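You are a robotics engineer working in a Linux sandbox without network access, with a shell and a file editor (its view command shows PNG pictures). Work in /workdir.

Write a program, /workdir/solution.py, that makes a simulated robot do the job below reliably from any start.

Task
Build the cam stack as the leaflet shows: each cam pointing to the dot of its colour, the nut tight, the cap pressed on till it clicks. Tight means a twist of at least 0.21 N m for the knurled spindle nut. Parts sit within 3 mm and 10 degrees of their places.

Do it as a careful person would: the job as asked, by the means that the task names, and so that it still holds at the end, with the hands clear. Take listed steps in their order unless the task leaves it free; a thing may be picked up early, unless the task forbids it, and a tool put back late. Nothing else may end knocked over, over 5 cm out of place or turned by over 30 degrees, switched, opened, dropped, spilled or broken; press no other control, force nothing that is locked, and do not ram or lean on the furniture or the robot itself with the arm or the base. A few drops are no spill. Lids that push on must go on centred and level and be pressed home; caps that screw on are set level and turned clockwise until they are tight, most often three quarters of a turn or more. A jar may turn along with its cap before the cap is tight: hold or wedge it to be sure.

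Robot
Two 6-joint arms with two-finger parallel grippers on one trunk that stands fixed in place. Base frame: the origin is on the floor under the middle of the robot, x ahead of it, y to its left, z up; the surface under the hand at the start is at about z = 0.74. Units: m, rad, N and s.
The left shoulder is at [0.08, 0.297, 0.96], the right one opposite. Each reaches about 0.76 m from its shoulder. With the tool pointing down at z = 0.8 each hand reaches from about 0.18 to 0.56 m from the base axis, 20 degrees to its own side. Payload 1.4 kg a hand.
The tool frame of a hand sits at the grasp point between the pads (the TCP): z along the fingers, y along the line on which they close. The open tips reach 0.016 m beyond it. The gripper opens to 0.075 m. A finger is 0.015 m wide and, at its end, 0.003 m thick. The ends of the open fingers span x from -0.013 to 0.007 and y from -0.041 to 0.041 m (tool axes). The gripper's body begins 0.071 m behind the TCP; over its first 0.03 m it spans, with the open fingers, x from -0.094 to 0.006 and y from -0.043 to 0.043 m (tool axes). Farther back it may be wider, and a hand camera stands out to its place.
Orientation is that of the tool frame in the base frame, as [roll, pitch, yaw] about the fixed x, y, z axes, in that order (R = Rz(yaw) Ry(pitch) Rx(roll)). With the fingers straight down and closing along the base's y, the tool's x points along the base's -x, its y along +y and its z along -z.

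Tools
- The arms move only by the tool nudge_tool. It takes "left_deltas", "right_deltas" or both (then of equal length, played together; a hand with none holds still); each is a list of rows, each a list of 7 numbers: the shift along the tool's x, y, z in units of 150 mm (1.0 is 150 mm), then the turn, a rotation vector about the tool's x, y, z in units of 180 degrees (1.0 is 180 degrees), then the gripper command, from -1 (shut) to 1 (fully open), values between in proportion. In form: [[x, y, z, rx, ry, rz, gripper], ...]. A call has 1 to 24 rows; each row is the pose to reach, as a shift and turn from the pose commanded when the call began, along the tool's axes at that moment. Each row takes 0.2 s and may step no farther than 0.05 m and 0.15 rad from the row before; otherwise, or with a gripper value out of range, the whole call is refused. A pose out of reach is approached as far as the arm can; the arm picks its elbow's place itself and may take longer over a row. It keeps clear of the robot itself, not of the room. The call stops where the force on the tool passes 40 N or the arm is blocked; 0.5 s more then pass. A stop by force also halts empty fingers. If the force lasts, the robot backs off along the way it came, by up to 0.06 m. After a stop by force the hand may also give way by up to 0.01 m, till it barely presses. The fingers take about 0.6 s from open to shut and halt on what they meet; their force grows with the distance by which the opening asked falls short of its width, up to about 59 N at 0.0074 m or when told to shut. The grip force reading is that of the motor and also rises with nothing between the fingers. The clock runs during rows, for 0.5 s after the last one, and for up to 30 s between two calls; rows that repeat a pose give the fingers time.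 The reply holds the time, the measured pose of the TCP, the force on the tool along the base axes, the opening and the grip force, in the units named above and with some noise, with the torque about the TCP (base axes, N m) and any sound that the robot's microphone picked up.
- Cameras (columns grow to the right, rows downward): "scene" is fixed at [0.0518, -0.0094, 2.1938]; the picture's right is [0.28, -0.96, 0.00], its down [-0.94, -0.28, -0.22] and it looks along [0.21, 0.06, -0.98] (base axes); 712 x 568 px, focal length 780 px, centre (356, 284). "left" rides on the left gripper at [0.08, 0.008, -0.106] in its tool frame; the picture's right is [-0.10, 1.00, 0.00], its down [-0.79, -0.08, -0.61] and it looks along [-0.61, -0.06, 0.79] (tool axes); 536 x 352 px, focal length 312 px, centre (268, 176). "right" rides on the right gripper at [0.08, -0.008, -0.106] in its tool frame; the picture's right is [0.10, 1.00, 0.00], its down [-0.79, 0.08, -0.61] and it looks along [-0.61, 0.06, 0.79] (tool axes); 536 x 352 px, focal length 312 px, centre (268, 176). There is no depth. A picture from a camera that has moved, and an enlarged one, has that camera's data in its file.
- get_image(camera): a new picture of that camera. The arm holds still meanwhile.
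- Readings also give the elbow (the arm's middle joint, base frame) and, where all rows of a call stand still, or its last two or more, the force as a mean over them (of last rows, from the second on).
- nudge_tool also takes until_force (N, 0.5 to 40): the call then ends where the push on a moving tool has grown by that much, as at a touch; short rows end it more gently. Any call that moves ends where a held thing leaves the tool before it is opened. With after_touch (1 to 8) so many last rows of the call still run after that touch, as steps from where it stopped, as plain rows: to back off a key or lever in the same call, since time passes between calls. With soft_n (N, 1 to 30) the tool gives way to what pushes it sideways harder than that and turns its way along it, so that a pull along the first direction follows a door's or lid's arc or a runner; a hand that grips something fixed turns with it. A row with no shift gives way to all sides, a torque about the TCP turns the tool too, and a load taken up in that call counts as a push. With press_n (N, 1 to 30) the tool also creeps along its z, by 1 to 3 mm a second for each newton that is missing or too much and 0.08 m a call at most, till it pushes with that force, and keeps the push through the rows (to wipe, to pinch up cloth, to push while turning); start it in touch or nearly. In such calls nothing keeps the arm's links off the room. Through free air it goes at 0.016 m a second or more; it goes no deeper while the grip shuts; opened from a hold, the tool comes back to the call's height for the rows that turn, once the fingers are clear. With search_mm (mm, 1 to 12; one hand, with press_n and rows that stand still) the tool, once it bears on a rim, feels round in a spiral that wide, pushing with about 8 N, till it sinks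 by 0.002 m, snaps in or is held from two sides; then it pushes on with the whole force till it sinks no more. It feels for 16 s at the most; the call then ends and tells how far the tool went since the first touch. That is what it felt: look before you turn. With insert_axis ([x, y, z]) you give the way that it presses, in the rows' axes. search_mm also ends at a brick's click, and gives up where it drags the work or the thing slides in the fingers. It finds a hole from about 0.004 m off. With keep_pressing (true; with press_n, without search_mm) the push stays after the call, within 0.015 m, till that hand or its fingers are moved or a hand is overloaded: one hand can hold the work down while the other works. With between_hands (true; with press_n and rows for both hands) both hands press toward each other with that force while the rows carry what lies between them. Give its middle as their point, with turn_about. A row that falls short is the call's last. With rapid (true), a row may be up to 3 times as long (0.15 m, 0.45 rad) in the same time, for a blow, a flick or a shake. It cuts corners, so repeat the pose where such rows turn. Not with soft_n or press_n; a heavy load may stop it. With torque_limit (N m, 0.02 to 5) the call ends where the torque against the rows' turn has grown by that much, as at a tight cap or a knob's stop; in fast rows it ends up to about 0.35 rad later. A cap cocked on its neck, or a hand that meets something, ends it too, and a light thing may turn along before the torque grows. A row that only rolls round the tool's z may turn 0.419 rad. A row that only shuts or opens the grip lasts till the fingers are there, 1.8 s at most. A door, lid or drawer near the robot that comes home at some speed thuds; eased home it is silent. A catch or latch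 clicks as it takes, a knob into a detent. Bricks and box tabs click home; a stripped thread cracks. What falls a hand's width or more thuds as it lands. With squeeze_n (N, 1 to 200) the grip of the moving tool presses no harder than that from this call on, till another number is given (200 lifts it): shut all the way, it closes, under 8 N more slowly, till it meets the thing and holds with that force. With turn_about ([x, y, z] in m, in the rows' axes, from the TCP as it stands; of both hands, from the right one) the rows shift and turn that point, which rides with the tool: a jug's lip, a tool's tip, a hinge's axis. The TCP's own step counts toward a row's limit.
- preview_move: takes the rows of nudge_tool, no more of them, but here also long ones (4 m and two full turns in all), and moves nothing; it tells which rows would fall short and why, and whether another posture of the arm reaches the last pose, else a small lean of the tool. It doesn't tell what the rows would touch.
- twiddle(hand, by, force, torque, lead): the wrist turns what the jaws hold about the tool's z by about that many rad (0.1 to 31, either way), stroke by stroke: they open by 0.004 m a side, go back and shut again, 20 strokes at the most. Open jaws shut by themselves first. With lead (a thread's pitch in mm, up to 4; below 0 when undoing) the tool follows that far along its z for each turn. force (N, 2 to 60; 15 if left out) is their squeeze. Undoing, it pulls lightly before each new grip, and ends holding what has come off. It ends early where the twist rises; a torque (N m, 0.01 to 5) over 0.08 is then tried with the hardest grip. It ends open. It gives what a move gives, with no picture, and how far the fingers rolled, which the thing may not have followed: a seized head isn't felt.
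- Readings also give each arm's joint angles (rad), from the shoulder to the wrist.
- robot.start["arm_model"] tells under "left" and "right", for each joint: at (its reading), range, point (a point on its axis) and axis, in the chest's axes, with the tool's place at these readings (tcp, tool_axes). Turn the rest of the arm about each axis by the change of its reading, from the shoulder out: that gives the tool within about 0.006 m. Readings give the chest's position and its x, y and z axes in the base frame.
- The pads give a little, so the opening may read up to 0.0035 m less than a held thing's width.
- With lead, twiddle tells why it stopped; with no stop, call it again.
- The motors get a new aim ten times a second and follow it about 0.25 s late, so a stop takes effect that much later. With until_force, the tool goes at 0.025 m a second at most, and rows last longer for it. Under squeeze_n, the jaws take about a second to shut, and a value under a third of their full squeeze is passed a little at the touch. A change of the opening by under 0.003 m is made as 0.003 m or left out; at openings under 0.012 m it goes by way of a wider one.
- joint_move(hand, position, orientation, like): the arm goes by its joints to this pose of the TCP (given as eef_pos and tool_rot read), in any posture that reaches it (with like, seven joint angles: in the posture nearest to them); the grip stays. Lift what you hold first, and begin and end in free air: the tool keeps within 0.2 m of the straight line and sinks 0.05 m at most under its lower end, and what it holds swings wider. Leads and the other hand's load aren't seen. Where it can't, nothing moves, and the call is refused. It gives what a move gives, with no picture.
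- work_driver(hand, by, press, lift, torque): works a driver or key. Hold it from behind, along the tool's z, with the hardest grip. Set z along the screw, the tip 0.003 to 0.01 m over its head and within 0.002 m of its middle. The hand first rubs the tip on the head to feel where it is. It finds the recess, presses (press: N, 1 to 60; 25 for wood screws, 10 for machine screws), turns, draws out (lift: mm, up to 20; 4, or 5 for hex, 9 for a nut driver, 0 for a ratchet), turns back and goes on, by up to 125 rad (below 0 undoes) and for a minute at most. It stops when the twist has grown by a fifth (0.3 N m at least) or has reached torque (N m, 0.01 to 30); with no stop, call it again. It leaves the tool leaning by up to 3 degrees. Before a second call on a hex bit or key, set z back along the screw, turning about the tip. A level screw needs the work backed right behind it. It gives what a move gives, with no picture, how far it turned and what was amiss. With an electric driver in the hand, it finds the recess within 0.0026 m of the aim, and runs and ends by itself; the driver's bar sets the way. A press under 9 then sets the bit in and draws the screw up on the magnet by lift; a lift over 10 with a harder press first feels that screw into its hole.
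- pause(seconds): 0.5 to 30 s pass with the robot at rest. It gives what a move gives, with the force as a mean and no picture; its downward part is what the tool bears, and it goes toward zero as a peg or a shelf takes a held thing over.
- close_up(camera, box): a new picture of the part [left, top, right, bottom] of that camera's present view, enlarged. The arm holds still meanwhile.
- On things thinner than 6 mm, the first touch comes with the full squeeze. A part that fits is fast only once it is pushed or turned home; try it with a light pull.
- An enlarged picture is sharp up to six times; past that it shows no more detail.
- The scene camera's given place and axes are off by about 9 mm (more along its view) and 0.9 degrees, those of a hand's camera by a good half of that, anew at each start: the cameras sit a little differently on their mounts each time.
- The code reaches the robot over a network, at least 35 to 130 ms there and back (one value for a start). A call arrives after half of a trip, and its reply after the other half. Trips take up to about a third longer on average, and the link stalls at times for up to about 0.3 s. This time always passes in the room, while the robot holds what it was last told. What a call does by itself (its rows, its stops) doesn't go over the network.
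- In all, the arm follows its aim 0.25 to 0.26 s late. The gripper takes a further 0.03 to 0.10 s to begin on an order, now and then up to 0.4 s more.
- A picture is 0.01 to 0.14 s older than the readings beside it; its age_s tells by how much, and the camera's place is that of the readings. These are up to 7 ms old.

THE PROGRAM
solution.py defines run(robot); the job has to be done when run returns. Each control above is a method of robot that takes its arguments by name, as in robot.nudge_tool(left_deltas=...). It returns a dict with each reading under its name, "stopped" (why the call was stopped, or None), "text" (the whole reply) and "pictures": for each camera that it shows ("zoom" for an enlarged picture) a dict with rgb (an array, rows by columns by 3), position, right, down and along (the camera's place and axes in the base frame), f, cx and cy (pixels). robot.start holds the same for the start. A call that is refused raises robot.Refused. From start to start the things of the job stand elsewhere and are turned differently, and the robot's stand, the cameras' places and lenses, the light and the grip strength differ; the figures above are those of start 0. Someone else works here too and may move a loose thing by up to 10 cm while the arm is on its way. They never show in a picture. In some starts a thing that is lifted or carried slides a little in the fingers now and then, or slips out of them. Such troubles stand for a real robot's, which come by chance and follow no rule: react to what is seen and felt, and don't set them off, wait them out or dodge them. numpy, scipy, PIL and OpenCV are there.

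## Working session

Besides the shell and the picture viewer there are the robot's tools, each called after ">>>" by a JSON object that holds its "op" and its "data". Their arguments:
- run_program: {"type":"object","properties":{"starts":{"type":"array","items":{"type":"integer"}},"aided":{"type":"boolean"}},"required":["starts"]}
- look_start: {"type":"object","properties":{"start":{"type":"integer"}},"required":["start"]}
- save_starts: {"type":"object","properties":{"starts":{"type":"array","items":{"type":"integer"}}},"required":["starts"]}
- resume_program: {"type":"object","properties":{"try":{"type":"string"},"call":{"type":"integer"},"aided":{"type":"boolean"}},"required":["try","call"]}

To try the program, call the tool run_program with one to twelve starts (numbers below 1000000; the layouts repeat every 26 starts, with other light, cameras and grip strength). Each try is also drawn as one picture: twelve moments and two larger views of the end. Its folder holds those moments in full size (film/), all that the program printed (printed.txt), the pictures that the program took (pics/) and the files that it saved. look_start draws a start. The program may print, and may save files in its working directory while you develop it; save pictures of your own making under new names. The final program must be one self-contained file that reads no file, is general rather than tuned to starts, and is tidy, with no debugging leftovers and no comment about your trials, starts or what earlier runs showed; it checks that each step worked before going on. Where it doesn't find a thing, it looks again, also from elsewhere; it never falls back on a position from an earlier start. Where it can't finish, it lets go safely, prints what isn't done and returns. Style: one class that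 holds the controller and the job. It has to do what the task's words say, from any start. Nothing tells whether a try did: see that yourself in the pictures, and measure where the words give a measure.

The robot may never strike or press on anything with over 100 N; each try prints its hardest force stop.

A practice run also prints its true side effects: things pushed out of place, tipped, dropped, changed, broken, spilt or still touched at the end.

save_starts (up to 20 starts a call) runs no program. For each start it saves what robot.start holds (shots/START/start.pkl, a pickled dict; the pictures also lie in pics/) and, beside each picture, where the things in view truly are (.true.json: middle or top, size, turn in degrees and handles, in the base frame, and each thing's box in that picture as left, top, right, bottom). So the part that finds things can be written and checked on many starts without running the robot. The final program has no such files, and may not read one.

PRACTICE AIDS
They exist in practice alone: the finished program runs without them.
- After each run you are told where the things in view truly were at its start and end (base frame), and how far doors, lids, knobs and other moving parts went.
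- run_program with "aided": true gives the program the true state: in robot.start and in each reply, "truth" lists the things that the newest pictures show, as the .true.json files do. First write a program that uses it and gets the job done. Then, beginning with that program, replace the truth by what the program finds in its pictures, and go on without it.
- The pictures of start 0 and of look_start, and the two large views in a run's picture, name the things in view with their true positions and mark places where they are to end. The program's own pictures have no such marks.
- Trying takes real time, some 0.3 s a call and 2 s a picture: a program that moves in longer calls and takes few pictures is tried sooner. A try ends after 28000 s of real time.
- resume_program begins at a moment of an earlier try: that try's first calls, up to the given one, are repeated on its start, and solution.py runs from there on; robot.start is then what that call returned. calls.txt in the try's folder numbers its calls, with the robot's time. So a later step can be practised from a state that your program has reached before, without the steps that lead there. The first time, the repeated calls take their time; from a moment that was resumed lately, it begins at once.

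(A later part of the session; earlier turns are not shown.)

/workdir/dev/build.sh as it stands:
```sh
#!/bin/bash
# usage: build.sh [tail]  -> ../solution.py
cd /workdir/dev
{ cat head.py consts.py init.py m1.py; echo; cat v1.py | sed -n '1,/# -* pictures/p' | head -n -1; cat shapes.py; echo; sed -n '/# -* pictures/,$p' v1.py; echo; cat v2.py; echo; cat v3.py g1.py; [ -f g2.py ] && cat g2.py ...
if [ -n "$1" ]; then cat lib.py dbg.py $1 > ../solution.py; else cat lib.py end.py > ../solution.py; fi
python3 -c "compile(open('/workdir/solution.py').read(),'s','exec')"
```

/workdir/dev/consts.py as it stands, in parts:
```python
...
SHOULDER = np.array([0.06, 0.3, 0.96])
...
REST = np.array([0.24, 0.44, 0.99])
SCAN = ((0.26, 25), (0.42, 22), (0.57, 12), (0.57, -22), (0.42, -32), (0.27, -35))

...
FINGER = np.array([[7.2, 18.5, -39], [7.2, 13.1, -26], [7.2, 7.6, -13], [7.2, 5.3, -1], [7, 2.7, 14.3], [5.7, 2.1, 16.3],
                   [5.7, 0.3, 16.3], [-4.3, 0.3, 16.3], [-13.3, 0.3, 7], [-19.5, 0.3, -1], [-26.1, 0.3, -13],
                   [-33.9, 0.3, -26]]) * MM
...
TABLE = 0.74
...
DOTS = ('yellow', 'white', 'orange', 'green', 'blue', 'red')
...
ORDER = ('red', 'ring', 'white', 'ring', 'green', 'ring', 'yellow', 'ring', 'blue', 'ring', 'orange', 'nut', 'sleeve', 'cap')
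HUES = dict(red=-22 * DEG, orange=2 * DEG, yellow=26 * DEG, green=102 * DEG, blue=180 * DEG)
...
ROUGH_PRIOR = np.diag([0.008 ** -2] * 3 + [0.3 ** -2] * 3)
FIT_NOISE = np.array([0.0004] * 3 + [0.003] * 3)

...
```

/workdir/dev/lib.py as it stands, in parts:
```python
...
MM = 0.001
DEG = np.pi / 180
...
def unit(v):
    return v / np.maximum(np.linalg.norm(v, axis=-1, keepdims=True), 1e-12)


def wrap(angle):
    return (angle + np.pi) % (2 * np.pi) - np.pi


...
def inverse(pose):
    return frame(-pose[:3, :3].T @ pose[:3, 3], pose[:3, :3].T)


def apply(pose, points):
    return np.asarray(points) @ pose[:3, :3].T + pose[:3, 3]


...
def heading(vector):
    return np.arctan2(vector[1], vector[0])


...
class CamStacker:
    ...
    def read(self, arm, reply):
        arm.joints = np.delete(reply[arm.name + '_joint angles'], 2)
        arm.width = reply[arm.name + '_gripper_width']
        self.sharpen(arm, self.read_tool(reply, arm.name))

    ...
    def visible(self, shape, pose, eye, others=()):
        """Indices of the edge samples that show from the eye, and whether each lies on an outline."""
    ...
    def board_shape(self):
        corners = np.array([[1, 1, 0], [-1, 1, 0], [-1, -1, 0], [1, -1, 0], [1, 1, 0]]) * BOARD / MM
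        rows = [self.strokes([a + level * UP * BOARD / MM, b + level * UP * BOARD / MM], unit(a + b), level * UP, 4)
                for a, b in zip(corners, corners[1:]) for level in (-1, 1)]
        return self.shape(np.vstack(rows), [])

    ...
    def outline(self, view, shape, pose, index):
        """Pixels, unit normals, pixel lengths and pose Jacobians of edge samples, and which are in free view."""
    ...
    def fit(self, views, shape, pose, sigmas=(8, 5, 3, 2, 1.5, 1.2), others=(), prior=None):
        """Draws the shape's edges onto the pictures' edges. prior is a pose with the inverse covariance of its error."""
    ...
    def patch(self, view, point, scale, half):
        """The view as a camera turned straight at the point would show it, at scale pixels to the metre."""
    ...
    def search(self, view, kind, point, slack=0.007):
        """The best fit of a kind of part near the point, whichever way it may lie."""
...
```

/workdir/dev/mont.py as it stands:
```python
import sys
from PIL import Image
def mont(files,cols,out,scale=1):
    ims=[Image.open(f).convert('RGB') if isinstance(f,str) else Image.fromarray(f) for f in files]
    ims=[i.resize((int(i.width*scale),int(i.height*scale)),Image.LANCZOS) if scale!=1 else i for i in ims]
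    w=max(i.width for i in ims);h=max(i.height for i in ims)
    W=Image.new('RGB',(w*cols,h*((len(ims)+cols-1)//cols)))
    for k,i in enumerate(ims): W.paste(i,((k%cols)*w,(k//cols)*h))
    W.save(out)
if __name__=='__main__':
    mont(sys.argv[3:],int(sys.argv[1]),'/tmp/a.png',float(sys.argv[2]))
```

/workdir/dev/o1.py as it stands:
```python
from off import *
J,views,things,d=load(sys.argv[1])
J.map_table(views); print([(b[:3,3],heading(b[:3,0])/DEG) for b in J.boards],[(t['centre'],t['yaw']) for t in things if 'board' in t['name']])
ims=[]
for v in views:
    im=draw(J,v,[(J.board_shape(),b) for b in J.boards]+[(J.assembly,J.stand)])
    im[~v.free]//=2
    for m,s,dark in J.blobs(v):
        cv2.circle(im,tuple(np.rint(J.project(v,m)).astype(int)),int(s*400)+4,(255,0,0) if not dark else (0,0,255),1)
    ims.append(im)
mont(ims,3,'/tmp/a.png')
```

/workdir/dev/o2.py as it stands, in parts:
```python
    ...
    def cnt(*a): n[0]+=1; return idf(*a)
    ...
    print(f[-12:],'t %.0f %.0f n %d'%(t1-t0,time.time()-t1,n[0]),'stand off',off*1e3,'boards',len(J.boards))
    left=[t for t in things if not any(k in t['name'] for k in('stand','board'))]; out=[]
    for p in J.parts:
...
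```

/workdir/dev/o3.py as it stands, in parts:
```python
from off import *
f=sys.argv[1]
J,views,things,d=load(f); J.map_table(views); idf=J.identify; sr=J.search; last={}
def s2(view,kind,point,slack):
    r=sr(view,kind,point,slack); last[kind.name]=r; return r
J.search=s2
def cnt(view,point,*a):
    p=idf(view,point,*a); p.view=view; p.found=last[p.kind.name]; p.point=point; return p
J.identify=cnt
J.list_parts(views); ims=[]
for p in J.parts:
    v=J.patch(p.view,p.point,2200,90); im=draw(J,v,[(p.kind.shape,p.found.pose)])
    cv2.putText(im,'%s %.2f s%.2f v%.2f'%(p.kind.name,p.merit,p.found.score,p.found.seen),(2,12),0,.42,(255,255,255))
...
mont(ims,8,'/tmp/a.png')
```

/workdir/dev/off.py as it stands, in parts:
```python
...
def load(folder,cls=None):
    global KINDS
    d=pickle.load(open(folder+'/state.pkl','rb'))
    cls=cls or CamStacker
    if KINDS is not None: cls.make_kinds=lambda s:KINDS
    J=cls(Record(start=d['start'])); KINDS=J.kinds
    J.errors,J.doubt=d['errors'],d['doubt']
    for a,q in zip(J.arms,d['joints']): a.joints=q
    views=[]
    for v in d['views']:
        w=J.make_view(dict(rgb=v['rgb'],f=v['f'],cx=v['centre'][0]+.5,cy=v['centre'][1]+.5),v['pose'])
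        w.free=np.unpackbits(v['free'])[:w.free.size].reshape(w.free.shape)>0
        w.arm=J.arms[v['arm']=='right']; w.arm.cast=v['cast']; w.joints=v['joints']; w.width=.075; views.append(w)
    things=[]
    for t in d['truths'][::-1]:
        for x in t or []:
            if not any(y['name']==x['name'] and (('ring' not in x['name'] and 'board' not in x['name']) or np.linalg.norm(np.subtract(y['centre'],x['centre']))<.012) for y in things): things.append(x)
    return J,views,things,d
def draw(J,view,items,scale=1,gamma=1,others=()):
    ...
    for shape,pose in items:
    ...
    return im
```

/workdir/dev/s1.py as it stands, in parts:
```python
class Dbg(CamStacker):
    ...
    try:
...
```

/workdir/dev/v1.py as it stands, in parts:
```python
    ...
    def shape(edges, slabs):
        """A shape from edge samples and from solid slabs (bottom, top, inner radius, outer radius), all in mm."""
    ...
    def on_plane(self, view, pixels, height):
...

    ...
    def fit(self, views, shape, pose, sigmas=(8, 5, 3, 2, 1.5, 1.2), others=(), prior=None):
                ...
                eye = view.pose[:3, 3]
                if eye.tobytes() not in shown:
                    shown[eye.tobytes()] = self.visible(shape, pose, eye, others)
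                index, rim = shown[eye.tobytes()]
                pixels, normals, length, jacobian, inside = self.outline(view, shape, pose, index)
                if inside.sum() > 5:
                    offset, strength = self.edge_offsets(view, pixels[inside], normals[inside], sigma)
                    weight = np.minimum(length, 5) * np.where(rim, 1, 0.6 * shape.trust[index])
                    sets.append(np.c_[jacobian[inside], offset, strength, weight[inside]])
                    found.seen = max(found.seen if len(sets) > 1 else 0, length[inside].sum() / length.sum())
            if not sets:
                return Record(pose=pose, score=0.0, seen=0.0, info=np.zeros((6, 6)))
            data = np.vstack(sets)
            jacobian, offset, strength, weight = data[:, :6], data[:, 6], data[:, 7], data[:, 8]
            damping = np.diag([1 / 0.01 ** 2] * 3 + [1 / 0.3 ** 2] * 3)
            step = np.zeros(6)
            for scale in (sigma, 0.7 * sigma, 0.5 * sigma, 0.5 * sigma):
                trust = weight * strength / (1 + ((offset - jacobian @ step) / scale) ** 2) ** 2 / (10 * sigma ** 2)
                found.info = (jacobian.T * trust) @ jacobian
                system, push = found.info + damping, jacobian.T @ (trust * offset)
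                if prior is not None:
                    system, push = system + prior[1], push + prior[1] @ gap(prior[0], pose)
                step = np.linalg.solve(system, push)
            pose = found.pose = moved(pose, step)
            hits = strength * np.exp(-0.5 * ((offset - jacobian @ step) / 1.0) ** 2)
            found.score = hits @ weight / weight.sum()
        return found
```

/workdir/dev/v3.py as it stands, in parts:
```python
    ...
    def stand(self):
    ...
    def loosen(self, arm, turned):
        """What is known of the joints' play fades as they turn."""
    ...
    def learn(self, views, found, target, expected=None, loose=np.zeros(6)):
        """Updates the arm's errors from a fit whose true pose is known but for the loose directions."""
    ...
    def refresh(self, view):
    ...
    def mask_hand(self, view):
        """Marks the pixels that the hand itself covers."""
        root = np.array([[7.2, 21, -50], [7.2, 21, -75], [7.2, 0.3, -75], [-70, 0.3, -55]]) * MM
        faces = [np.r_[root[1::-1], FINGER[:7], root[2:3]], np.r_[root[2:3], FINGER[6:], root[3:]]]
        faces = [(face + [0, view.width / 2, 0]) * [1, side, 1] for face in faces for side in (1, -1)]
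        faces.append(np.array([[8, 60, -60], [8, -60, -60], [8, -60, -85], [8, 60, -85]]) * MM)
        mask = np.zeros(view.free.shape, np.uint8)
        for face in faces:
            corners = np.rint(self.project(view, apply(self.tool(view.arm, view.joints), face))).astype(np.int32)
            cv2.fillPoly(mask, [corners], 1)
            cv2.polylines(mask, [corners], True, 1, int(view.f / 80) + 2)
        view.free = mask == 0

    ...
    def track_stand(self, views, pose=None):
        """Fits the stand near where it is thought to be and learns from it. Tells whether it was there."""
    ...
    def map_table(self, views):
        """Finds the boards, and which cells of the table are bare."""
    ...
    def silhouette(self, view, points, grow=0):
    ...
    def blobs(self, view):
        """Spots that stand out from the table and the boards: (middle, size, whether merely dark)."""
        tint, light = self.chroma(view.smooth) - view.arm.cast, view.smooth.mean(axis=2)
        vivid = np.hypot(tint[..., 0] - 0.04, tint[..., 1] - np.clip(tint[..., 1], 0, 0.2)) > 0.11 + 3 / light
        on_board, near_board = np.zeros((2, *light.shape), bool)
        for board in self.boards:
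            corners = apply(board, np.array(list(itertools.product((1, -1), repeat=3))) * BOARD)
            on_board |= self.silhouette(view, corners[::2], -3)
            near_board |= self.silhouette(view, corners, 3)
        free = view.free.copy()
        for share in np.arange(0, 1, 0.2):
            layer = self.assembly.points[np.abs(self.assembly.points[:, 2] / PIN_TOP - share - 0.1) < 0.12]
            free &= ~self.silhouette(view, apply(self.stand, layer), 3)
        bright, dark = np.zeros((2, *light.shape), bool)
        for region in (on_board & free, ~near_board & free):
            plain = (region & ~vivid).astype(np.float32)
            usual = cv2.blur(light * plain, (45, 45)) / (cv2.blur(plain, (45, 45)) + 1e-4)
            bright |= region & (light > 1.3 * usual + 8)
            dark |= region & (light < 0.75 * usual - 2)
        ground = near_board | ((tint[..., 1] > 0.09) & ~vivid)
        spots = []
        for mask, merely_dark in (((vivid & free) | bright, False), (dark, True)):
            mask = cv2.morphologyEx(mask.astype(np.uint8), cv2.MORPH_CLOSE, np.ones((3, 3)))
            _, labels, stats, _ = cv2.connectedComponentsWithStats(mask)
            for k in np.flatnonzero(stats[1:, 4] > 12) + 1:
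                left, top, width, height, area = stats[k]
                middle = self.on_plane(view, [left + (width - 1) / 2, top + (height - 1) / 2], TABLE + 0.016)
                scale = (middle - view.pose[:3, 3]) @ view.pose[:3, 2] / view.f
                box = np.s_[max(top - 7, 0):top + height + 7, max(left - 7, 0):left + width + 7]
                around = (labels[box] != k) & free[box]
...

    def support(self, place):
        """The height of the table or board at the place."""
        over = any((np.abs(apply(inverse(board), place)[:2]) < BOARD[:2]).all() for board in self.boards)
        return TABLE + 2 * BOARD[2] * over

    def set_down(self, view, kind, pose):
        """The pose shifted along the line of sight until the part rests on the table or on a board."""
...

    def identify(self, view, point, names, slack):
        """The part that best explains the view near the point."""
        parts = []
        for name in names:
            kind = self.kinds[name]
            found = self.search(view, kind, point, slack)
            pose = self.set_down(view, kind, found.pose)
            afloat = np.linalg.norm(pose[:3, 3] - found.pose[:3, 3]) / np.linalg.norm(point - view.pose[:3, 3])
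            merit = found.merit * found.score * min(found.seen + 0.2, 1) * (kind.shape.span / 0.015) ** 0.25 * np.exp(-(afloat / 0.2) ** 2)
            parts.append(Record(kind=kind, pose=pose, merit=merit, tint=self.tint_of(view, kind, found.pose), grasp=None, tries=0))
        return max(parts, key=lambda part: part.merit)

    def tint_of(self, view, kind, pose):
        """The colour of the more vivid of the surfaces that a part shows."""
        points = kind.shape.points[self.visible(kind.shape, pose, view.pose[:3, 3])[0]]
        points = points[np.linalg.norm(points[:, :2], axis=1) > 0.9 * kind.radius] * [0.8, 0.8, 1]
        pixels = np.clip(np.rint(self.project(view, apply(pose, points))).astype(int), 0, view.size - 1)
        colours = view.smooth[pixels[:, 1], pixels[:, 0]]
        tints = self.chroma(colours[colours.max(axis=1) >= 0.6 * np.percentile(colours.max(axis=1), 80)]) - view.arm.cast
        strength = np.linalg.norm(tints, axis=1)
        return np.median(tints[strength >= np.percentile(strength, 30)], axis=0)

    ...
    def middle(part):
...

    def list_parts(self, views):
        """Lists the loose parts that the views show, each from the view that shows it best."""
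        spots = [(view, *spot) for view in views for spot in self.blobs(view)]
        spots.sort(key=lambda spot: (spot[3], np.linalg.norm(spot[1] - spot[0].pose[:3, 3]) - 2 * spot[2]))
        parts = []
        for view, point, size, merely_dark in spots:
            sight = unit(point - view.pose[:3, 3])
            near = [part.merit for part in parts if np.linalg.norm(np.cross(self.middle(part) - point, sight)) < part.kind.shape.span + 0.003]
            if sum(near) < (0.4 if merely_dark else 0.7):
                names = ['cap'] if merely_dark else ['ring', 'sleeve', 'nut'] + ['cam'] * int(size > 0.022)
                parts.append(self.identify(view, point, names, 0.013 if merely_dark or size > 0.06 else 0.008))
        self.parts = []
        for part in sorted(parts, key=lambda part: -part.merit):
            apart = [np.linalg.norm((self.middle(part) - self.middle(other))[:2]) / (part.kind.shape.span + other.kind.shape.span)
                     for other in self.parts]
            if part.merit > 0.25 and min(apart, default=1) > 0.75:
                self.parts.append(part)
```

View /tmp/a.png

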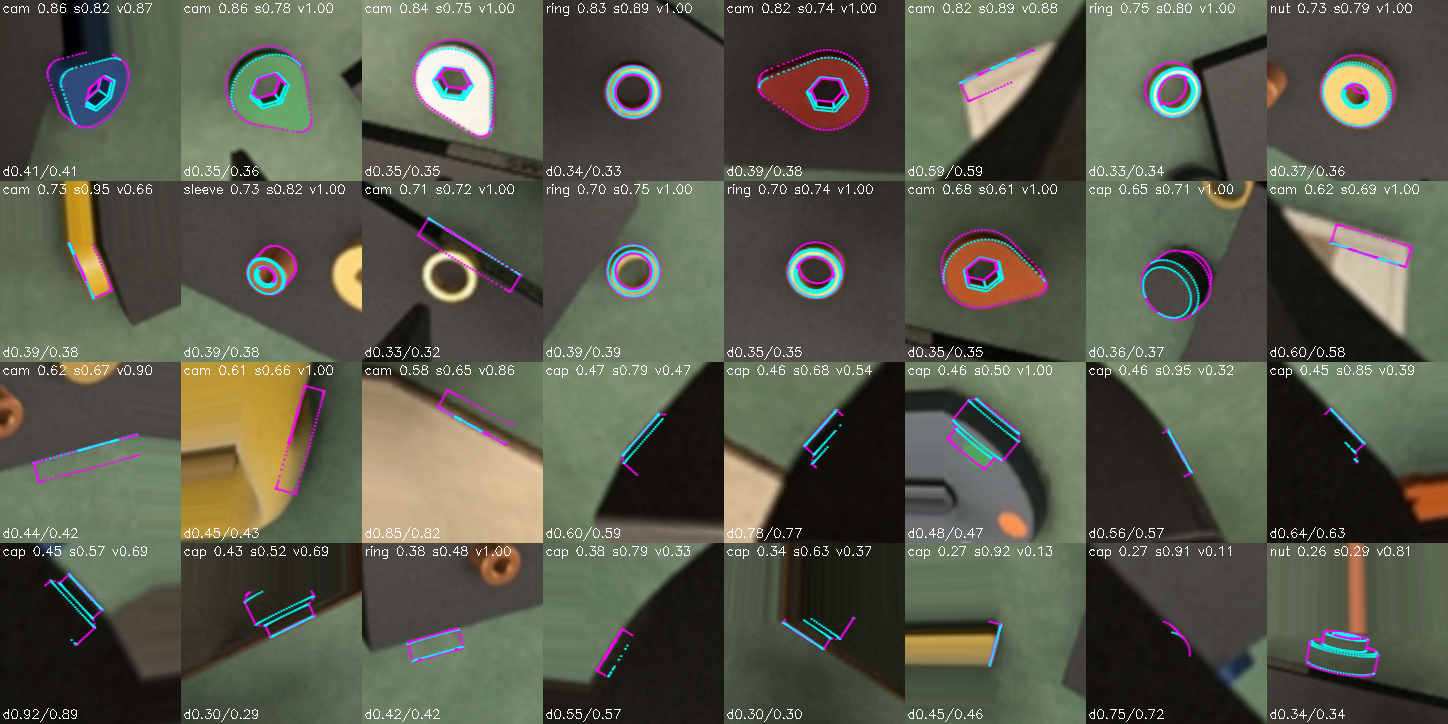

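```bash
cd /workdir/dev; python3 - <<'EOF'
s=open('v3.py').read()
a=s.index("        root = np.array([[7.2, 21, -50]"); b=s.index("        mask = np.zeros(view.free.shape, np.uint8)\n        for face")
s=s[:a]+'''        root = np.array([[7.2, 27, -52], [7.2, 27, -75], [7.2, 0.3, -75], [-70, 0.3, -55]]) * MM
        faces = [np.r_[root[1::-1], FINGER[:7], root[2:3]], np.r_[root[2:3], FINGER[6:], root[3:]]]
        faces = [(face + [0, view.width / 2, 0]) * [1, side, 1] for face in faces for side in (1, -1)]
        faces.append(np.array([[8, 60, -60], [8, -60, -60], [8, -60, -85], [8, 60, -85]]) * MM)
'''+s[b:]
a=s.index("        spots = []\n        for mask, merely_dark"); b=s.index("    def support(")
s=s[:a]+'''        whole = cv2.erode(view.free.astype(np.uint8), np.ones((5, 5)), borderValue=0) > 0
        spots = []
        for mask, merely_dark in (((vivid & free) | bright, False), (dark, True)):
            mask = cv2.morphologyEx(mask.astype(np.uint8), cv2.MORPH_CLOSE, np.ones((3, 3)))
            _, labels, stats, _ = cv2.connectedComponentsWithStats(mask)
            for k in np.flatnonzero(stats[1:, 4] > 12) + 1:
                left, top, width, height, area = stats[k]
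                point = self.on_plane(view, [left + (width - 1) / 2, top + (height - 1) / 2], TABLE + 0.016)
                scale = (point - view.pose[:3, 3]) @ view.pose[:3, 2] / view.f
                box = np.s_[max(top - 7, 0):top + height + 7, max(left - 7, 0):left + width + 7]
                pixels, size = np.nonzero(labels == k), max(width, height) * scale
                if (0.009 < size < 0.1 and area * scale ** 2 > 25e-6 and whole[pixels].all()
                        and ground[box][(labels[box] != k) & free[box]].mean() > 0.6
                        and min(np.linalg.norm(point[:2] - SHOULDER[:2] * [1, side]) for side in (1, -1)) < 0.7):
                    spots.append(Record(view=view, point=point, size=size, dark=merely_dark, pixels=pixels))
        return spots

'''+s[b:]
s=s.replace('''"""Spots that stand out from the table and the boards: (middle, size, whether merely dark)."""''','''"""Spots that stand out from the table and the boards by their colour, or merely by being dark."""''')
a=s.index("    def identify(self"); b=s.index("    def tint_of(")
s=s[:a]+'''    def identify(self, spot):
        """The part that best explains a spot."""
        view, parts = spot.view, []
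        for name in ['cap'] if spot.dark else ['ring', 'sleeve', 'nut'] + ['cam'] * int(spot.size > 0.022):
            kind = self.kinds[name]
            found = self.search(view, kind, spot.point, 0.013 if spot.dark or spot.size > 0.06 else 0.008)
            pose = self.set_down(view, kind, found.pose)
            afloat = np.linalg.norm(pose[:3, 3] - found.pose[:3, 3]) / np.linalg.norm(spot.point - view.pose[:3, 3])
            covered = self.silhouette(view, apply(found.pose, kind.shape.points), 1)[spot.pixels].mean()
            merit = found.merit * found.score * found.seen ** 2 * covered * np.exp(-(afloat / 0.2) ** 2)
            parts.append(Record(kind=kind, pose=pose, merit=merit, tint=self.tint_of(view, kind, found.pose), grasp=None, tries=0))
        return max(parts, key=lambda part: part.merit * part.kind.shape.span ** 0.25)

'''+s[b:]
a=s.index("        spots = [(view, *spot)"); b=s.index("        self.parts = []\n        for part in sorted")
s=s[:a]+'''        spots = [spot for view in views for spot in self.blobs(view)]
        parts = []
        for spot in sorted(spots, key=lambda spot: spot.dark + np.linalg.norm(spot.point - spot.view.pose[:3, 3]) - 2 * spot.size):
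            sight = unit(spot.point - spot.view.pose[:3, 3])
            near = [part.merit for part in parts if np.linalg.norm(np.cross(self.middle(part) - spot.point, sight)) < part.kind.shape.span + 0.003]
            if sum(near) < (0.4 if spot.dark else 0.7):
                parts.append(self.identify(spot))
'''+s[b:]
s=s.replace("part.merit > 0.25 and min(apart","part.merit > 0.2 and min(apart")
open('v3.py','w').write(s)
s=open('v1.py').read()
s=s.replace("sets.append(np.c_[jacobian[inside], offset, strength, weight[inside]])","sets.append(np.c_[jacobian[inside], offset, strength, weight[inside], normals[inside]])")
s=s.replace("""            found.score = hits @ weight / weight.sum()
""","""            ways = weight[:, None] * (data[:, 9:] @ WAYS) ** 2 + 1e-9
            found.score = (hits @ ways / ways.sum(axis=0)).min()
""")
open('v1.py','w').write(s)
s=open('consts.py').read()
s=s.replace("FIT_NOISE =","WAYS = np.array([np.cos(np.arange(12) * 15 * DEG), np.sin(np.arange(12) * 15 * DEG)])\nFIT_NOISE =")
open('consts.py','w').write(s)
s=open('off.py').read()
s=s.replace("views.append(w)","J.mask_hand(w); views.append(w)")
open('off.py','w').write(s)
s=open('o3.py').read()
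s=s.replace("""def cnt(view,point,*a):
    p=idf(view,point,*a); p.view=view; p.found=last[p.kind.name]; p.point=point; return p""","""def cnt(spot):
    p=idf(spot); p.view=spot.view; p.found=last[p.kind.name]; p.point=spot.point; return p""")
open('o3.py','w').write(s)
EOF
sed -i "s/for k in('stand','board')/for k in('stand','board','leaflet','duster')/" o2.py; ./build.sh s1.py; python3 o2.py ../runs/013*
```

```text
s/013_start0 t 0 9 n 22 stand off [-6.8989  1.0737] boards 2
   ring 0.84 e2 T22/0; cam 0.78 e11; ring 0.77 e11; cam 0.76 e3; sleeve 0.74 e3; ring 0.72 e11; cam 0.70 e11; cam 0.70 e4; ring 0.70 e1; nut 0.68 e2; ring 0.68 e7 T37/0; cam 0.67 e12; cap 0.62 e6; cam 0.59 e9
/013_start11 t 0 11 n 31 stand off [-5.4768 -0.5231] boards 2
   sleeve 0.81 e10; ring 0.80 e2; cam 0.77 e6; ring 0.74 e3; cam 0.73 e15; cap 0.70 e13; nut 0.70 e9; cam 0.70 e5; cam 0.66 e8; ring 0.65 e12; ring 0.65 e7; ring 0.63 e11 T47/0; FALSE sleeve 0.57 [ 0.65 -0.18  0.75]; cam 0.54 e5; cam 0.54 e8; FALSE cap 0.41 [ 0.44 -0.25  0.77]; FALSE cap 0.38 [ 0.48 -0.2   0.77]; FALSE nut 0.30 [ 0.28 -0.34  0.75]; FALSE nut 0.29 [ 0.29 -0.28  0.75]; FALSE nut 0.28 [ 0.29 -0.24  0.75]; FALSE cam 0.25 [ 0.62 -0.22  0.78]; FALSE cap 0.23 [ 0.29 -0.13  0.75]
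/013_start18 t 0 8 n 22 stand off [7.2833 0.5627] boards 2
   cap 0.83 e0; sleeve 0.83 e2; ring 0.82 e1; cam 0.80 e6; cam 0.80 e5; ring 0.79 e2; ring 0.79 e1; cam 0.78 e6; cam 0.78 e6; ring 0.77 e2; nut 0.73 e1; cam 0.70 e19; cam 0.68 e7; sleeve!=brass spacer ring 0.65 e4 T60/46; FALSE cap 0.50 [0.44 0.41 0.75]
/013_start22 t 0 6 n 17 stand off [15.0755 13.6218] boards 2
   cam 0.87 e6 T37/26; sleeve 0.87 e6; ring 0.79 e9; ring 0.76 e3; cam 0.74 e19; ring 0.73 e4; cap 0.73 e8; cam 0.72 e19; cam 0.71 e6; ring 0.69 e3; nut 0.68 e4; FALSE cam 0.67 [0.35 0.37 0.75]; sleeve!=brass spacer ring 0.57 e8; cap!=red cam 0.32 e7 T73/0
   MISSED [('white cam', [0.363, 0.374, 0.744], 0)]
```

```bash
cd /workdir/dev; cat > o3.py <<'EOF'
from off import *
ims=[]
for f in sys.argv[1:]:
    J,views,things,d=load(f); J.map_table(views); idf=J.identify; sr=J.search; last={}
    def s2(view,kind,point,slack):
        r=sr(view,kind,point,slack); last[kind.name]=r; return r
    J.search=s2
    def cnt(spot):
        p=idf(spot); p.view=spot.view; p.found=last[p.kind.name]; p.point=spot.point; return p
    J.identify=cnt
    J.list_parts(views)
    for p in J.parts:
        if p.merit>.66: continue
        v=J.patch(p.view,p.point,2200,90); im=draw(J,v,[(p.kind.shape,p.found.pose)])
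        cv2.putText(im,'%s %.2f s%.2f v%.2f'%(p.kind.name,p.merit,p.found.score,p.found.seen),(2,12),0,.42,(255,255,255))
        cv2.putText(im,'d%.2f/%.2f %.2f %.2f'%(np.linalg.norm(p.found.pose[:3,3]-v.pose[:3,3]),np.linalg.norm(p.pose[:3,3]-v.pose[:3,3]),*p.tint),(2,175),0,.42,(255,255,255)); ims.append(im)
mont(ims,8,'/tmp/a.png')
EOF
python3 o3.py ../runs/013_start{11,18,22}; cp /tmp/a.png /tmp/b.png; sed -i 's/for m,s,dark in J.blobs(v):/for b in J.blobs(v):\n        m,s,dark=b.point,b.size,b.dark/' o1.py; python3 o1.py ../runs/013_start22 >/dev/null
```

```text
(no output)
```

View /tmp/b.png

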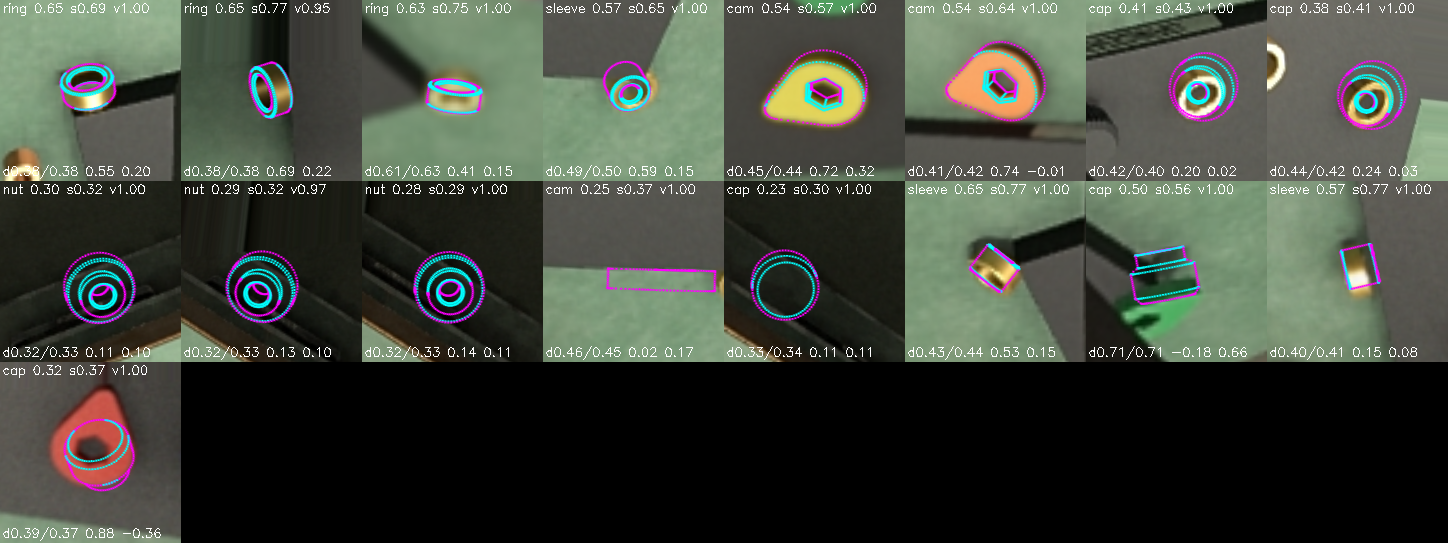

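View /tmp/a.png

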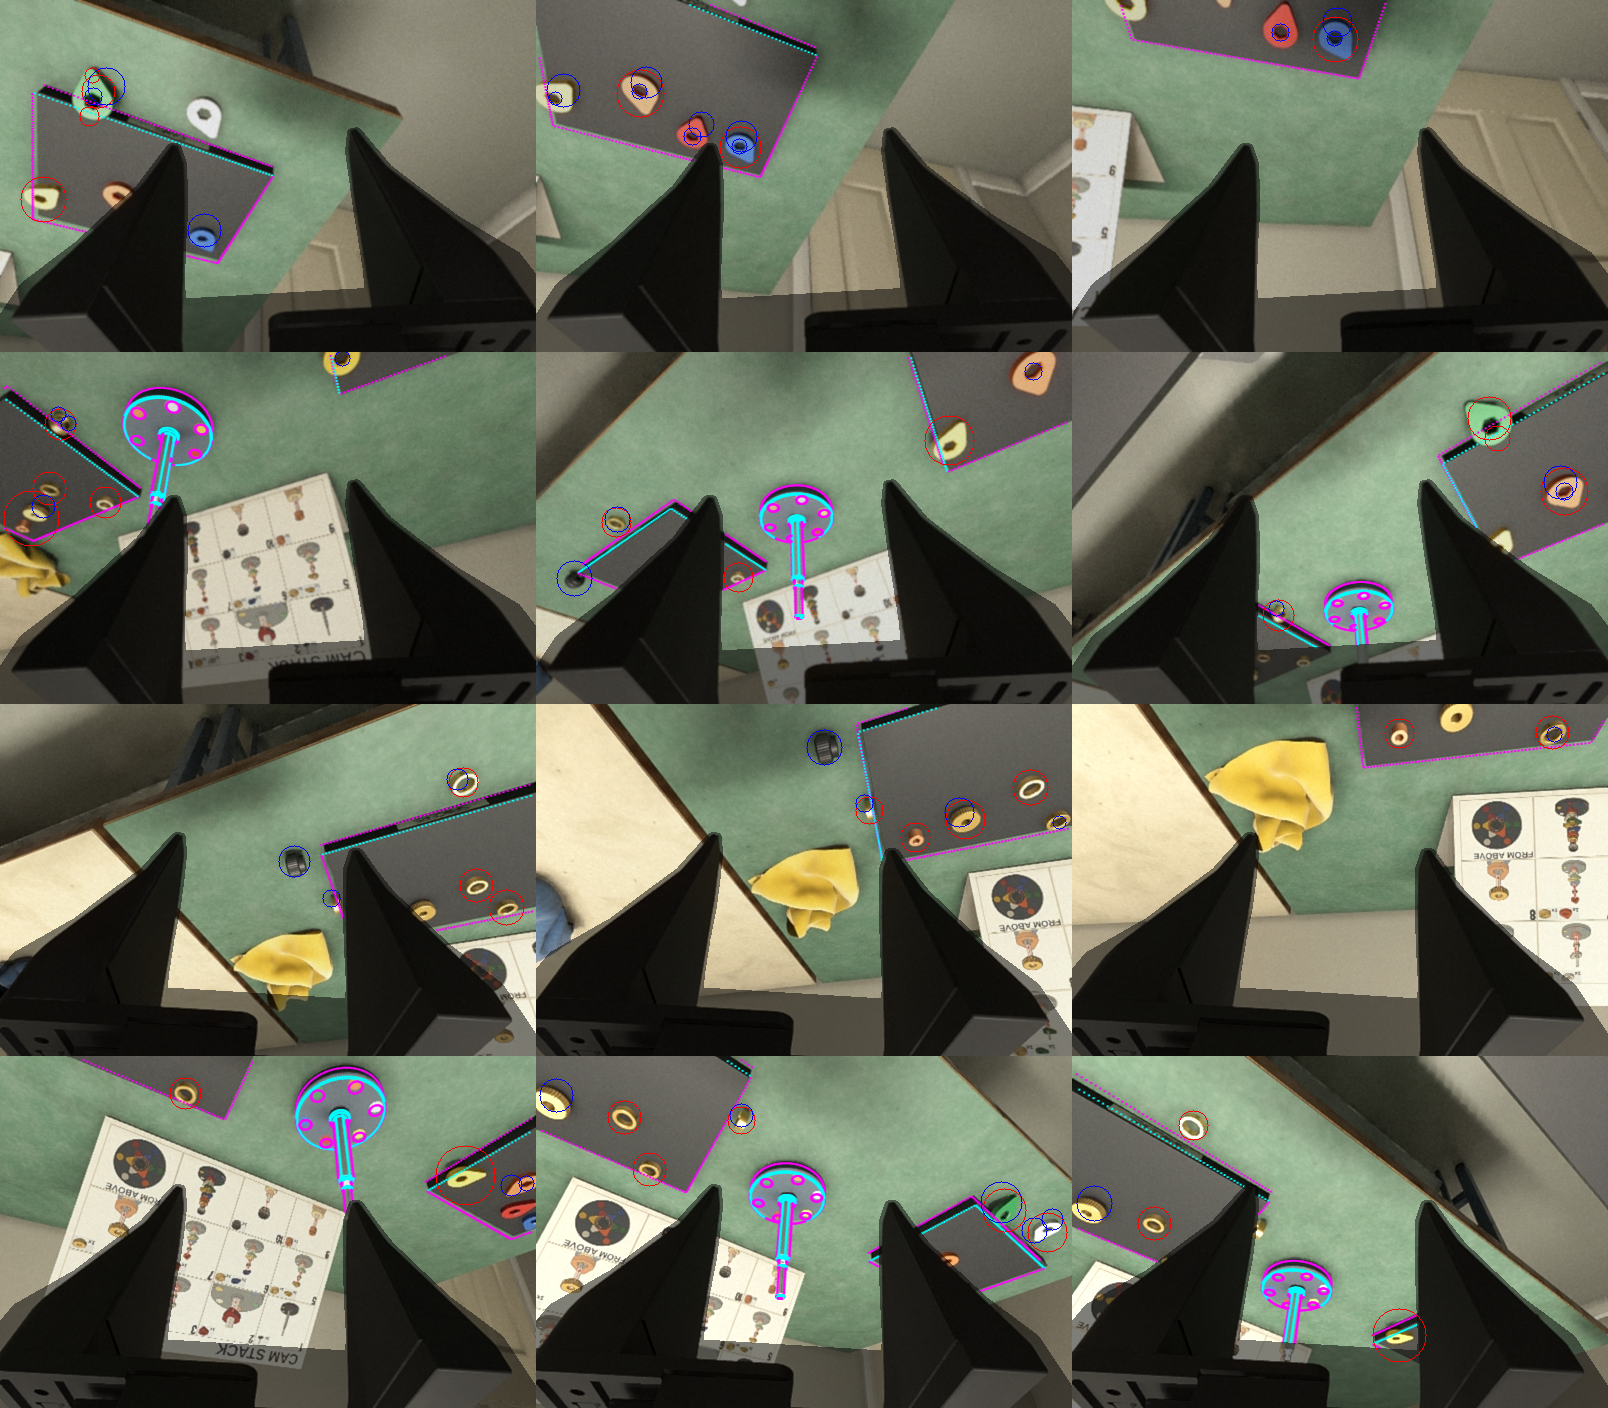

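```bash
cd /workdir/dev; python3 - <<'EOF'
s=open('v3.py').read()
s=s.replace("""            bright |= region & (light > 1.3 * usual + 8)
""","""            bright |= region & (light > np.where(near_board | (tint[..., 1] > 0.07), 1.3, 1.0) * usual + 8)
""")
a=s.index("    def identify(self"); b=s.index("    def tint_of(")
s=s[:a]+'''    def identify(self, view, point, names, slack, pixels=None):
        """A part near the point in the view, as each of the named kinds would best explain it."""
        guesses = {}
        for name in names:
            kind = self.kinds[name]
            found = self.search(view, kind, point, slack)
            pose = self.set_down(view, kind, found.pose)
            afloat = np.linalg.norm(pose[:3, 3] - found.pose[:3, 3]) / np.linalg.norm(point - view.pose[:3, 3])
            covered = 1 if pixels is None else self.silhouette(view, apply(found.pose, kind.shape.points), 1)[pixels].mean()
            tint = self.tint_of(view, kind, found.pose)
            merit = found.merit * found.score * found.seen ** 2 * covered * np.exp(-(afloat / 0.2) ** 2) * self.colour_match(name, tint)
            guesses[name] = Record(kind=kind, pose=pose, merit=merit, tint=tint, found=found)
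        best = max(guesses.values(), key=lambda guess: guess.merit * guess.kind.shape.span ** 0.25)
        return Record(**vars(best), guesses=guesses)

    @staticmethod
    def colour_match(name, tint):
        """How well a tint suits a colour of cam or a kind of part, from 0 to 1."""
        strength = np.linalg.norm(tint)
        if name in ('white', 'cap'):
            return 1 / (1 + (strength / 0.22) ** 4)
        if name in HUES:
            return np.exp(-(wrap(heading(tint) - HUES[name]) / (35 * DEG)) ** 2) / (1 + (0.2 / (strength + 1e-6)) ** 4)
        return 1.0

'''+s[b:]
a=s.index("    def list_parts(")
s=s[:a]+'''    def note_part(self, part):
        """Enters a part in the list, in place of whatever was thought to lie there."""
        self.parts = [other for other in self.parts if not self.overlap(part, other)] + [part]

    def overlap(self, part, other):
        return np.linalg.norm((self.middle(part) - self.middle(other))[:2]) < 0.75 * (part.kind.shape.span + other.kind.shape.span)

    def list_parts(self, views):
        """Notes the loose parts that the views show, each from the view that shows it best."""
        spots = [spot for view in views for spot in self.blobs(view)]
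        parts, kept = [], []
        for spot in sorted(spots, key=lambda spot: spot.dark + np.linalg.norm(spot.point - spot.view.pose[:3, 3]) - 2 * spot.size):
            sight = unit(spot.point - spot.view.pose[:3, 3])
            near = [part.merit for part in parts if np.linalg.norm(np.cross(self.middle(part) - spot.point, sight)) < part.kind.shape.span + 0.003]
            if sum(near) < (0.4 if spot.dark else 0.7):
                names = ['cap'] if spot.dark else ['ring', 'sleeve', 'nut'] + ['cam'] * int(spot.size > 0.022)
                parts.append(self.identify(spot.view, spot.point, names, 0.013 if spot.dark or spot.size > 0.06 else 0.008, spot.pixels))
        for part in sorted(parts, key=lambda part: -part.merit):
            if part.merit > 0.3 and not any(self.overlap(part, other) for other in kept):
                kept.append(part)
                self.note_part(part)

    def allot(self):
        """For each step that is still to do, the listed part that best suits it, or None."""
        names = ORDER[len(self.stacked):]
        suits = np.zeros((len(names), len(self.parts)))
        for (row, name), (column, part) in itertools.product(enumerate(names), enumerate(self.parts)):
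            guess = part.guesses.get('cam' if name in DOTS else name)
            if guess is not None:
                suits[row, column] = guess.merit * (self.colour_match(name, guess.tint) if name in DOTS else 1)
        allotted = [None] * len(names)
        for row, column in zip(*linear_sum_assignment(-suits)):
            if suits[row, column] > 0.2:
                allotted[row] = part = self.parts[column]
                vars(part).update(vars(part.guesses['cam' if names[row] in DOTS else names[row]]))
        return allotted
'''
open('v3.py','w').write(s)
s=open('consts.py').read()
s=s.replace("SCAN = ((0.26, 25), (0.42, 22), (0.57, 12), (0.57, -22), (0.42, -32), (0.27, -35))","SCAN = ((0.22, 25), (0.34, 20), (0.45, 15), (0.56, 10), (0.58, -20), (0.47, -25), (0.36, -32), (0.25, -35))")
open('consts.py','w').write(s)
EOF
./build.sh s1.py
cat > o2.py <<'EOF'
from off import *
for f in sys.argv[1:]:
    J,views,things,d=load(f); t0=time.time()
    J.map_table(views); t1=time.time()
    J.list_parts(views); al=J.allot()
    st=[t for t in things if 'stand' in t['name']][0]; off=J.stand[:2,3]-st['centre'][:2]
    left=[t for t in things if not any(k in t['name'] for k in('stand','board','leaflet','duster'))]; out=[]
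    for name,p in zip(ORDER,al):
        if p is None: out.append(name+' MISSING'); continue
        e=[np.linalg.norm(p.pose[:2,3]-off-t['centre'][:2]) for t in left]; tilt=np.degrees(np.arccos(np.clip(p.pose[2,2],-1,1)))
        t=left[int(np.argmin(e))]; tt=t['tilt']
        if p.kind.flips: tilt=min(tilt,180-tilt); tt=min(tt,180-tt)
        out.append('%s%s %.0f%s%s%s'%(name[:3],'' if ' '+name in ' '+t['name'] else '!='+t['name'],p.merit*100,' e%.0f'%(min(e)*1e3) if min(e)>.012 else '','' if abs(tilt-tt)<8 else ' T%.0f/%d'%(tilt,tt),
            ' h%.0f s%.2f'%(heading(p.tint)/DEG,np.linalg.norm(p.tint)) if name in DOTS or name=='cap' else ''))
    print(f[-8:],'%.0fs'%(time.time()-t0),'B%d'%len(J.boards),'; '.join(out),'| extra',[(p.kind.name,round(p.merit,2)) for p in J.parts if not any(p is q for q in al)])
EOF
python3 o2.py ../runs/013* | sed 's/np.float64//g'
```

```text
3_start0 8s B2 red 70 h-24 s1.04; rin 84 T22/0; whi 68 h179 s0.04; rin 68 T37/0; gre 70 h100 s0.43; rin 72; yel 78 h21 s0.91; rin 77; blu 76 h-177 s0.77; rin 70; ora 59 h-2 s1.06; nut 68; sle 74; cap 61 h0 s0.07 | extra []
_start11 12s B2 red 73 e15 h-23 s1.08; rin 74; whi 71 h-6 s0.04; rin 65; gre 77 h103 s0.52; rin 80; yel 54 h24 s0.79; rin 65 e12; blu 66 h-173 s0.51; rin 63 T47/0; ora 54 h-1 s0.74; nut 70; sle 81; cap 70 e13 h-7 s0.07 | extra [('sleeve', (0.57)), ('ring', (0.35)), ('cam', (0.31))]
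_start18 10s B2 red 78 h-23 s1.04; rin 82; whi 68 h-143 s0.05; rin 51 T58/46; gre 70 e19 h102 s0.51; rin 77; yel 78 h26 s0.69; rin 79; blu 80 h-176 s0.65; rin 79; ora 80 h3 s0.73; nut 73; sle 83; cap 82 h-8 s0.08 | extra []
_start22 7s B2 red MISSING; rin 79; whi 67 e27 h-81 s0.01; rin 76; gre 87 T37/26 h97 s0.34; rin 73; yel 71 h27 s0.31; rin 69; blu 74 e19 h-175 s0.63; rin 39 T68/90; ora 72 e19 h5 s0.38; nut 68; sle 87; cap 70 h22 s0.10 | extra []
```

```bash
cd /workdir/dev; cat > o4.py <<'EOF'
from off import *
def metric(J,views,things):
    # error of each view's ray to true parts, measured by local fits from truth
    P=[];Q=[]
    for v in views:
        J.refresh(v)
    for v,local,c in OBS: P.append((v.pose@local)[:3,3]); Q.append(c)
    P=np.array(P);Q=np.array(Q)
    C=np.array([v.pose[:3,3] for v,_,_ in OBS]); P=C+(P-C)*((Q[:,2]-C[:,2])/(P[:,2]-C[:,2]))[:,None]
    p=P[:,:2]@[1,1j];q=Q[:,:2]@[1,1j]; t=np.vdot(p-p.mean(),q-q.mean()); t/=abs(t); e=np.abs((p-p.mean())*t-(q-q.mean()))
    return 'abs %.1f rel rms %.1f max %.1f'%(np.abs(p-q).mean()*1e3,np.sqrt((e**2).mean())*1e3,e.max()*1e3)
for f in sys.argv[1:]:
    J,views,things,d=load(f); J.map_table(views); OBS=[]
    for v in views:
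        for s in J.blobs(v):
            if s.dark or s.size<.02: continue
            e=[np.linalg.norm(s.point[:2]-t['centre'][:2]) for t in things]; t=things[int(np.argmin(e))]
            k=[k for k in J.kinds if ' '+k in t['name']]
            if min(e)<.04 and k and t['tilt']==0:
                r=J.search(v,J.kinds[k[0]],s.point,.008)
                if r.score>.6: OBS.append((v,inverse(v.pose)@r.pose,t['centre']))
    print(f[-8:],len(OBS),metric(J,views,things))
    for v in views:
        a=v.arm; J.loosen(a,1.0); J.refresh(v)
        idx,_=J.visible(J.assembly,J.stand,v.pose[:3,3]); ins=J.outline(v,J.assembly,J.stand,idx)[4]
        if ins.mean()>.6: J.track_stand([v])
    print('   +stand',metric(J,views,things))
    J.map_table(views); B=J.board_shape()
    for v in views:
        for b in J.boards:
            J.loosen(v.arm,1.0); J.refresh(v)
            r=J.fit([v],B,b,(8,6,4,3,2,1.5,1.2),prior=(b,np.diag([.01**-2]*3+[.03**-2]*3)))
            if r.score>.5 and r.seen>.3:
                ok=J.learn([v],r,'table',b,np.array([.05,.05,0,0,0,.1]))
    print('   +board',metric(J,views,things))
EOF
python3 o4.py ../runs/013*
```

```text
3_start0 27 abs 12.3 rel rms 5.7 max 10.8
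   +stand abs 11.4 rel rms 5.5 max 10.0
   +board abs 8.0 rel rms 6.2 max 9.5
_start11 29 abs 10.5 rel rms 6.9 max 13.7
   +stand abs 7.5 rel rms 6.1 max 12.6
   +board abs 6.8 rel rms 6.6 max 12.0
_start18 41 abs 7.5 rel rms 5.8 max 12.9
   +stand abs 8.3 rel rms 5.2 max 13.5
   +board abs 11.4 rel rms 5.0 max 14.8
_start22 26 abs 18.1 rel rms 5.5 max 10.8
   +stand abs 21.5 rel rms 4.7 max 10.6
   +board abs 23.1 rel rms 4.9 max 11.0
```

```bash
cd /workdir/dev; python3 - <<'EOF'
s=open('o4.py').read()
s=s.replace("def metric(J,views,things):","def metric(J,views,things):\n    return ' | '.join(metric1(J,views,[o for o in OBS if o[0].arm is a]) for a in J.arms)\ndef metric1(J,views,OBS):")
s=s.replace("return 'abs %.1f rel rms %.1f max %.1f'%(","return 'turn %.3f abs %.1f rel rms %.1f max %.1f'%(np.angle(t),")
open('o4.py','w').write(s)
EOF
python3 o4.py ../runs/013*
```

```text
3_start0 27 turn -0.010 abs 11.2 rel rms 5.2 max 8.3 | turn 0.005 abs 13.3 rel rms 5.3 max 9.3
   +stand turn -0.012 abs 11.9 rel rms 5.1 max 8.4 | turn 0.006 abs 11.0 rel rms 5.2 max 8.7
   +board turn -0.007 abs 7.9 rel rms 6.4 max 9.8 | turn 0.010 abs 8.1 rel rms 5.4 max 8.1
_start11 29 turn 0.013 abs 6.2 rel rms 4.8 max 8.1 | turn 0.015 abs 14.0 rel rms 7.0 max 11.7
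   +stand turn 0.010 abs 5.4 rel rms 5.1 max 8.8 | turn 0.012 abs 9.2 rel rms 6.3 max 11.1
   +board turn 0.009 abs 6.9 rel rms 6.0 max 10.2 | turn 0.010 abs 6.7 rel rms 6.5 max 9.8
_start18 41 turn -0.003 abs 7.0 rel rms 6.2 max 13.0 | turn -0.011 abs 8.0 rel rms 4.8 max 9.5
   +stand turn -0.004 abs 8.4 rel rms 6.1 max 12.2 | turn -0.012 abs 8.2 rel rms 3.6 max 7.0
   +board turn -0.005 abs 10.8 rel rms 6.0 max 14.2 | turn -0.014 abs 12.1 rel rms 2.6 max 4.3
_start22 26 turn -0.035 abs 14.6 rel rms 4.6 max 9.5 | turn -0.034 abs 20.4 rel rms 5.7 max 11.6
   +stand turn -0.036 abs 16.5 rel rms 4.2 max 9.8 | turn -0.030 abs 24.7 rel rms 4.4 max 7.1
   +board turn -0.036 abs 17.6 rel rms 4.5 max 9.4 | turn -0.029 abs 26.5 rel rms 3.9 max 8.2
```

```bash
cd /workdir/dev; sed -i 's/OBS.append((v,inverse(v.pose)@r.pose,/OBS.append((v,inverse(v.pose)@r.pose@frame(J.kinds[k[0]].shape.middle),/' o4.py; sed -i 's/p.pose\[:2,3\]-off/J.middle(p)[:2]-off/' o2.py; python3 o4.py ../runs/013*
```

```text
3_start0 27 turn -0.004 abs 9.2 rel rms 2.7 max 5.2 | turn 0.012 abs 12.8 rel rms 4.8 max 9.0
   +stand turn -0.006 abs 9.9 rel rms 2.6 max 5.0 | turn 0.013 abs 10.6 rel rms 4.7 max 8.4
   +board turn -0.001 abs 5.4 rel rms 4.1 max 6.1 | turn 0.017 abs 7.7 rel rms 5.0 max 7.8
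_start11 29 turn 0.007 abs 6.5 rel rms 2.4 max 4.3 | turn 0.013 abs 14.3 rel rms 6.9 max 11.5
   +stand turn 0.004 abs 4.2 rel rms 2.3 max 4.4 | turn 0.010 abs 9.0 rel rms 5.5 max 10.8
   +board turn 0.003 abs 4.2 rel rms 3.3 max 8.7 | turn 0.008 abs 5.3 rel rms 4.9 max 8.1
_start18 41 turn -0.002 abs 8.4 rel rms 3.8 max 9.8 | turn -0.004 abs 7.4 rel rms 3.2 max 5.6
   +stand turn -0.002 abs 10.2 rel rms 3.9 max 9.0 | turn -0.006 abs 8.4 rel rms 2.4 max 5.1
   +board turn -0.004 abs 13.1 rel rms 4.1 max 6.6 | turn -0.008 abs 13.4 rel rms 2.4 max 4.6
_start22 26 turn -0.028 abs 16.2 rel rms 2.9 max 6.9 | turn -0.034 abs 20.4 rel rms 4.3 max 8.2
   +stand turn -0.029 abs 18.8 rel rms 3.1 max 6.5 | turn -0.030 abs 24.9 rel rms 3.4 max 5.9
   +board turn -0.029 abs 20.0 rel rms 3.8 max 6.1 | turn -0.029 abs 26.8 rel rms 3.1 max 6.0
```

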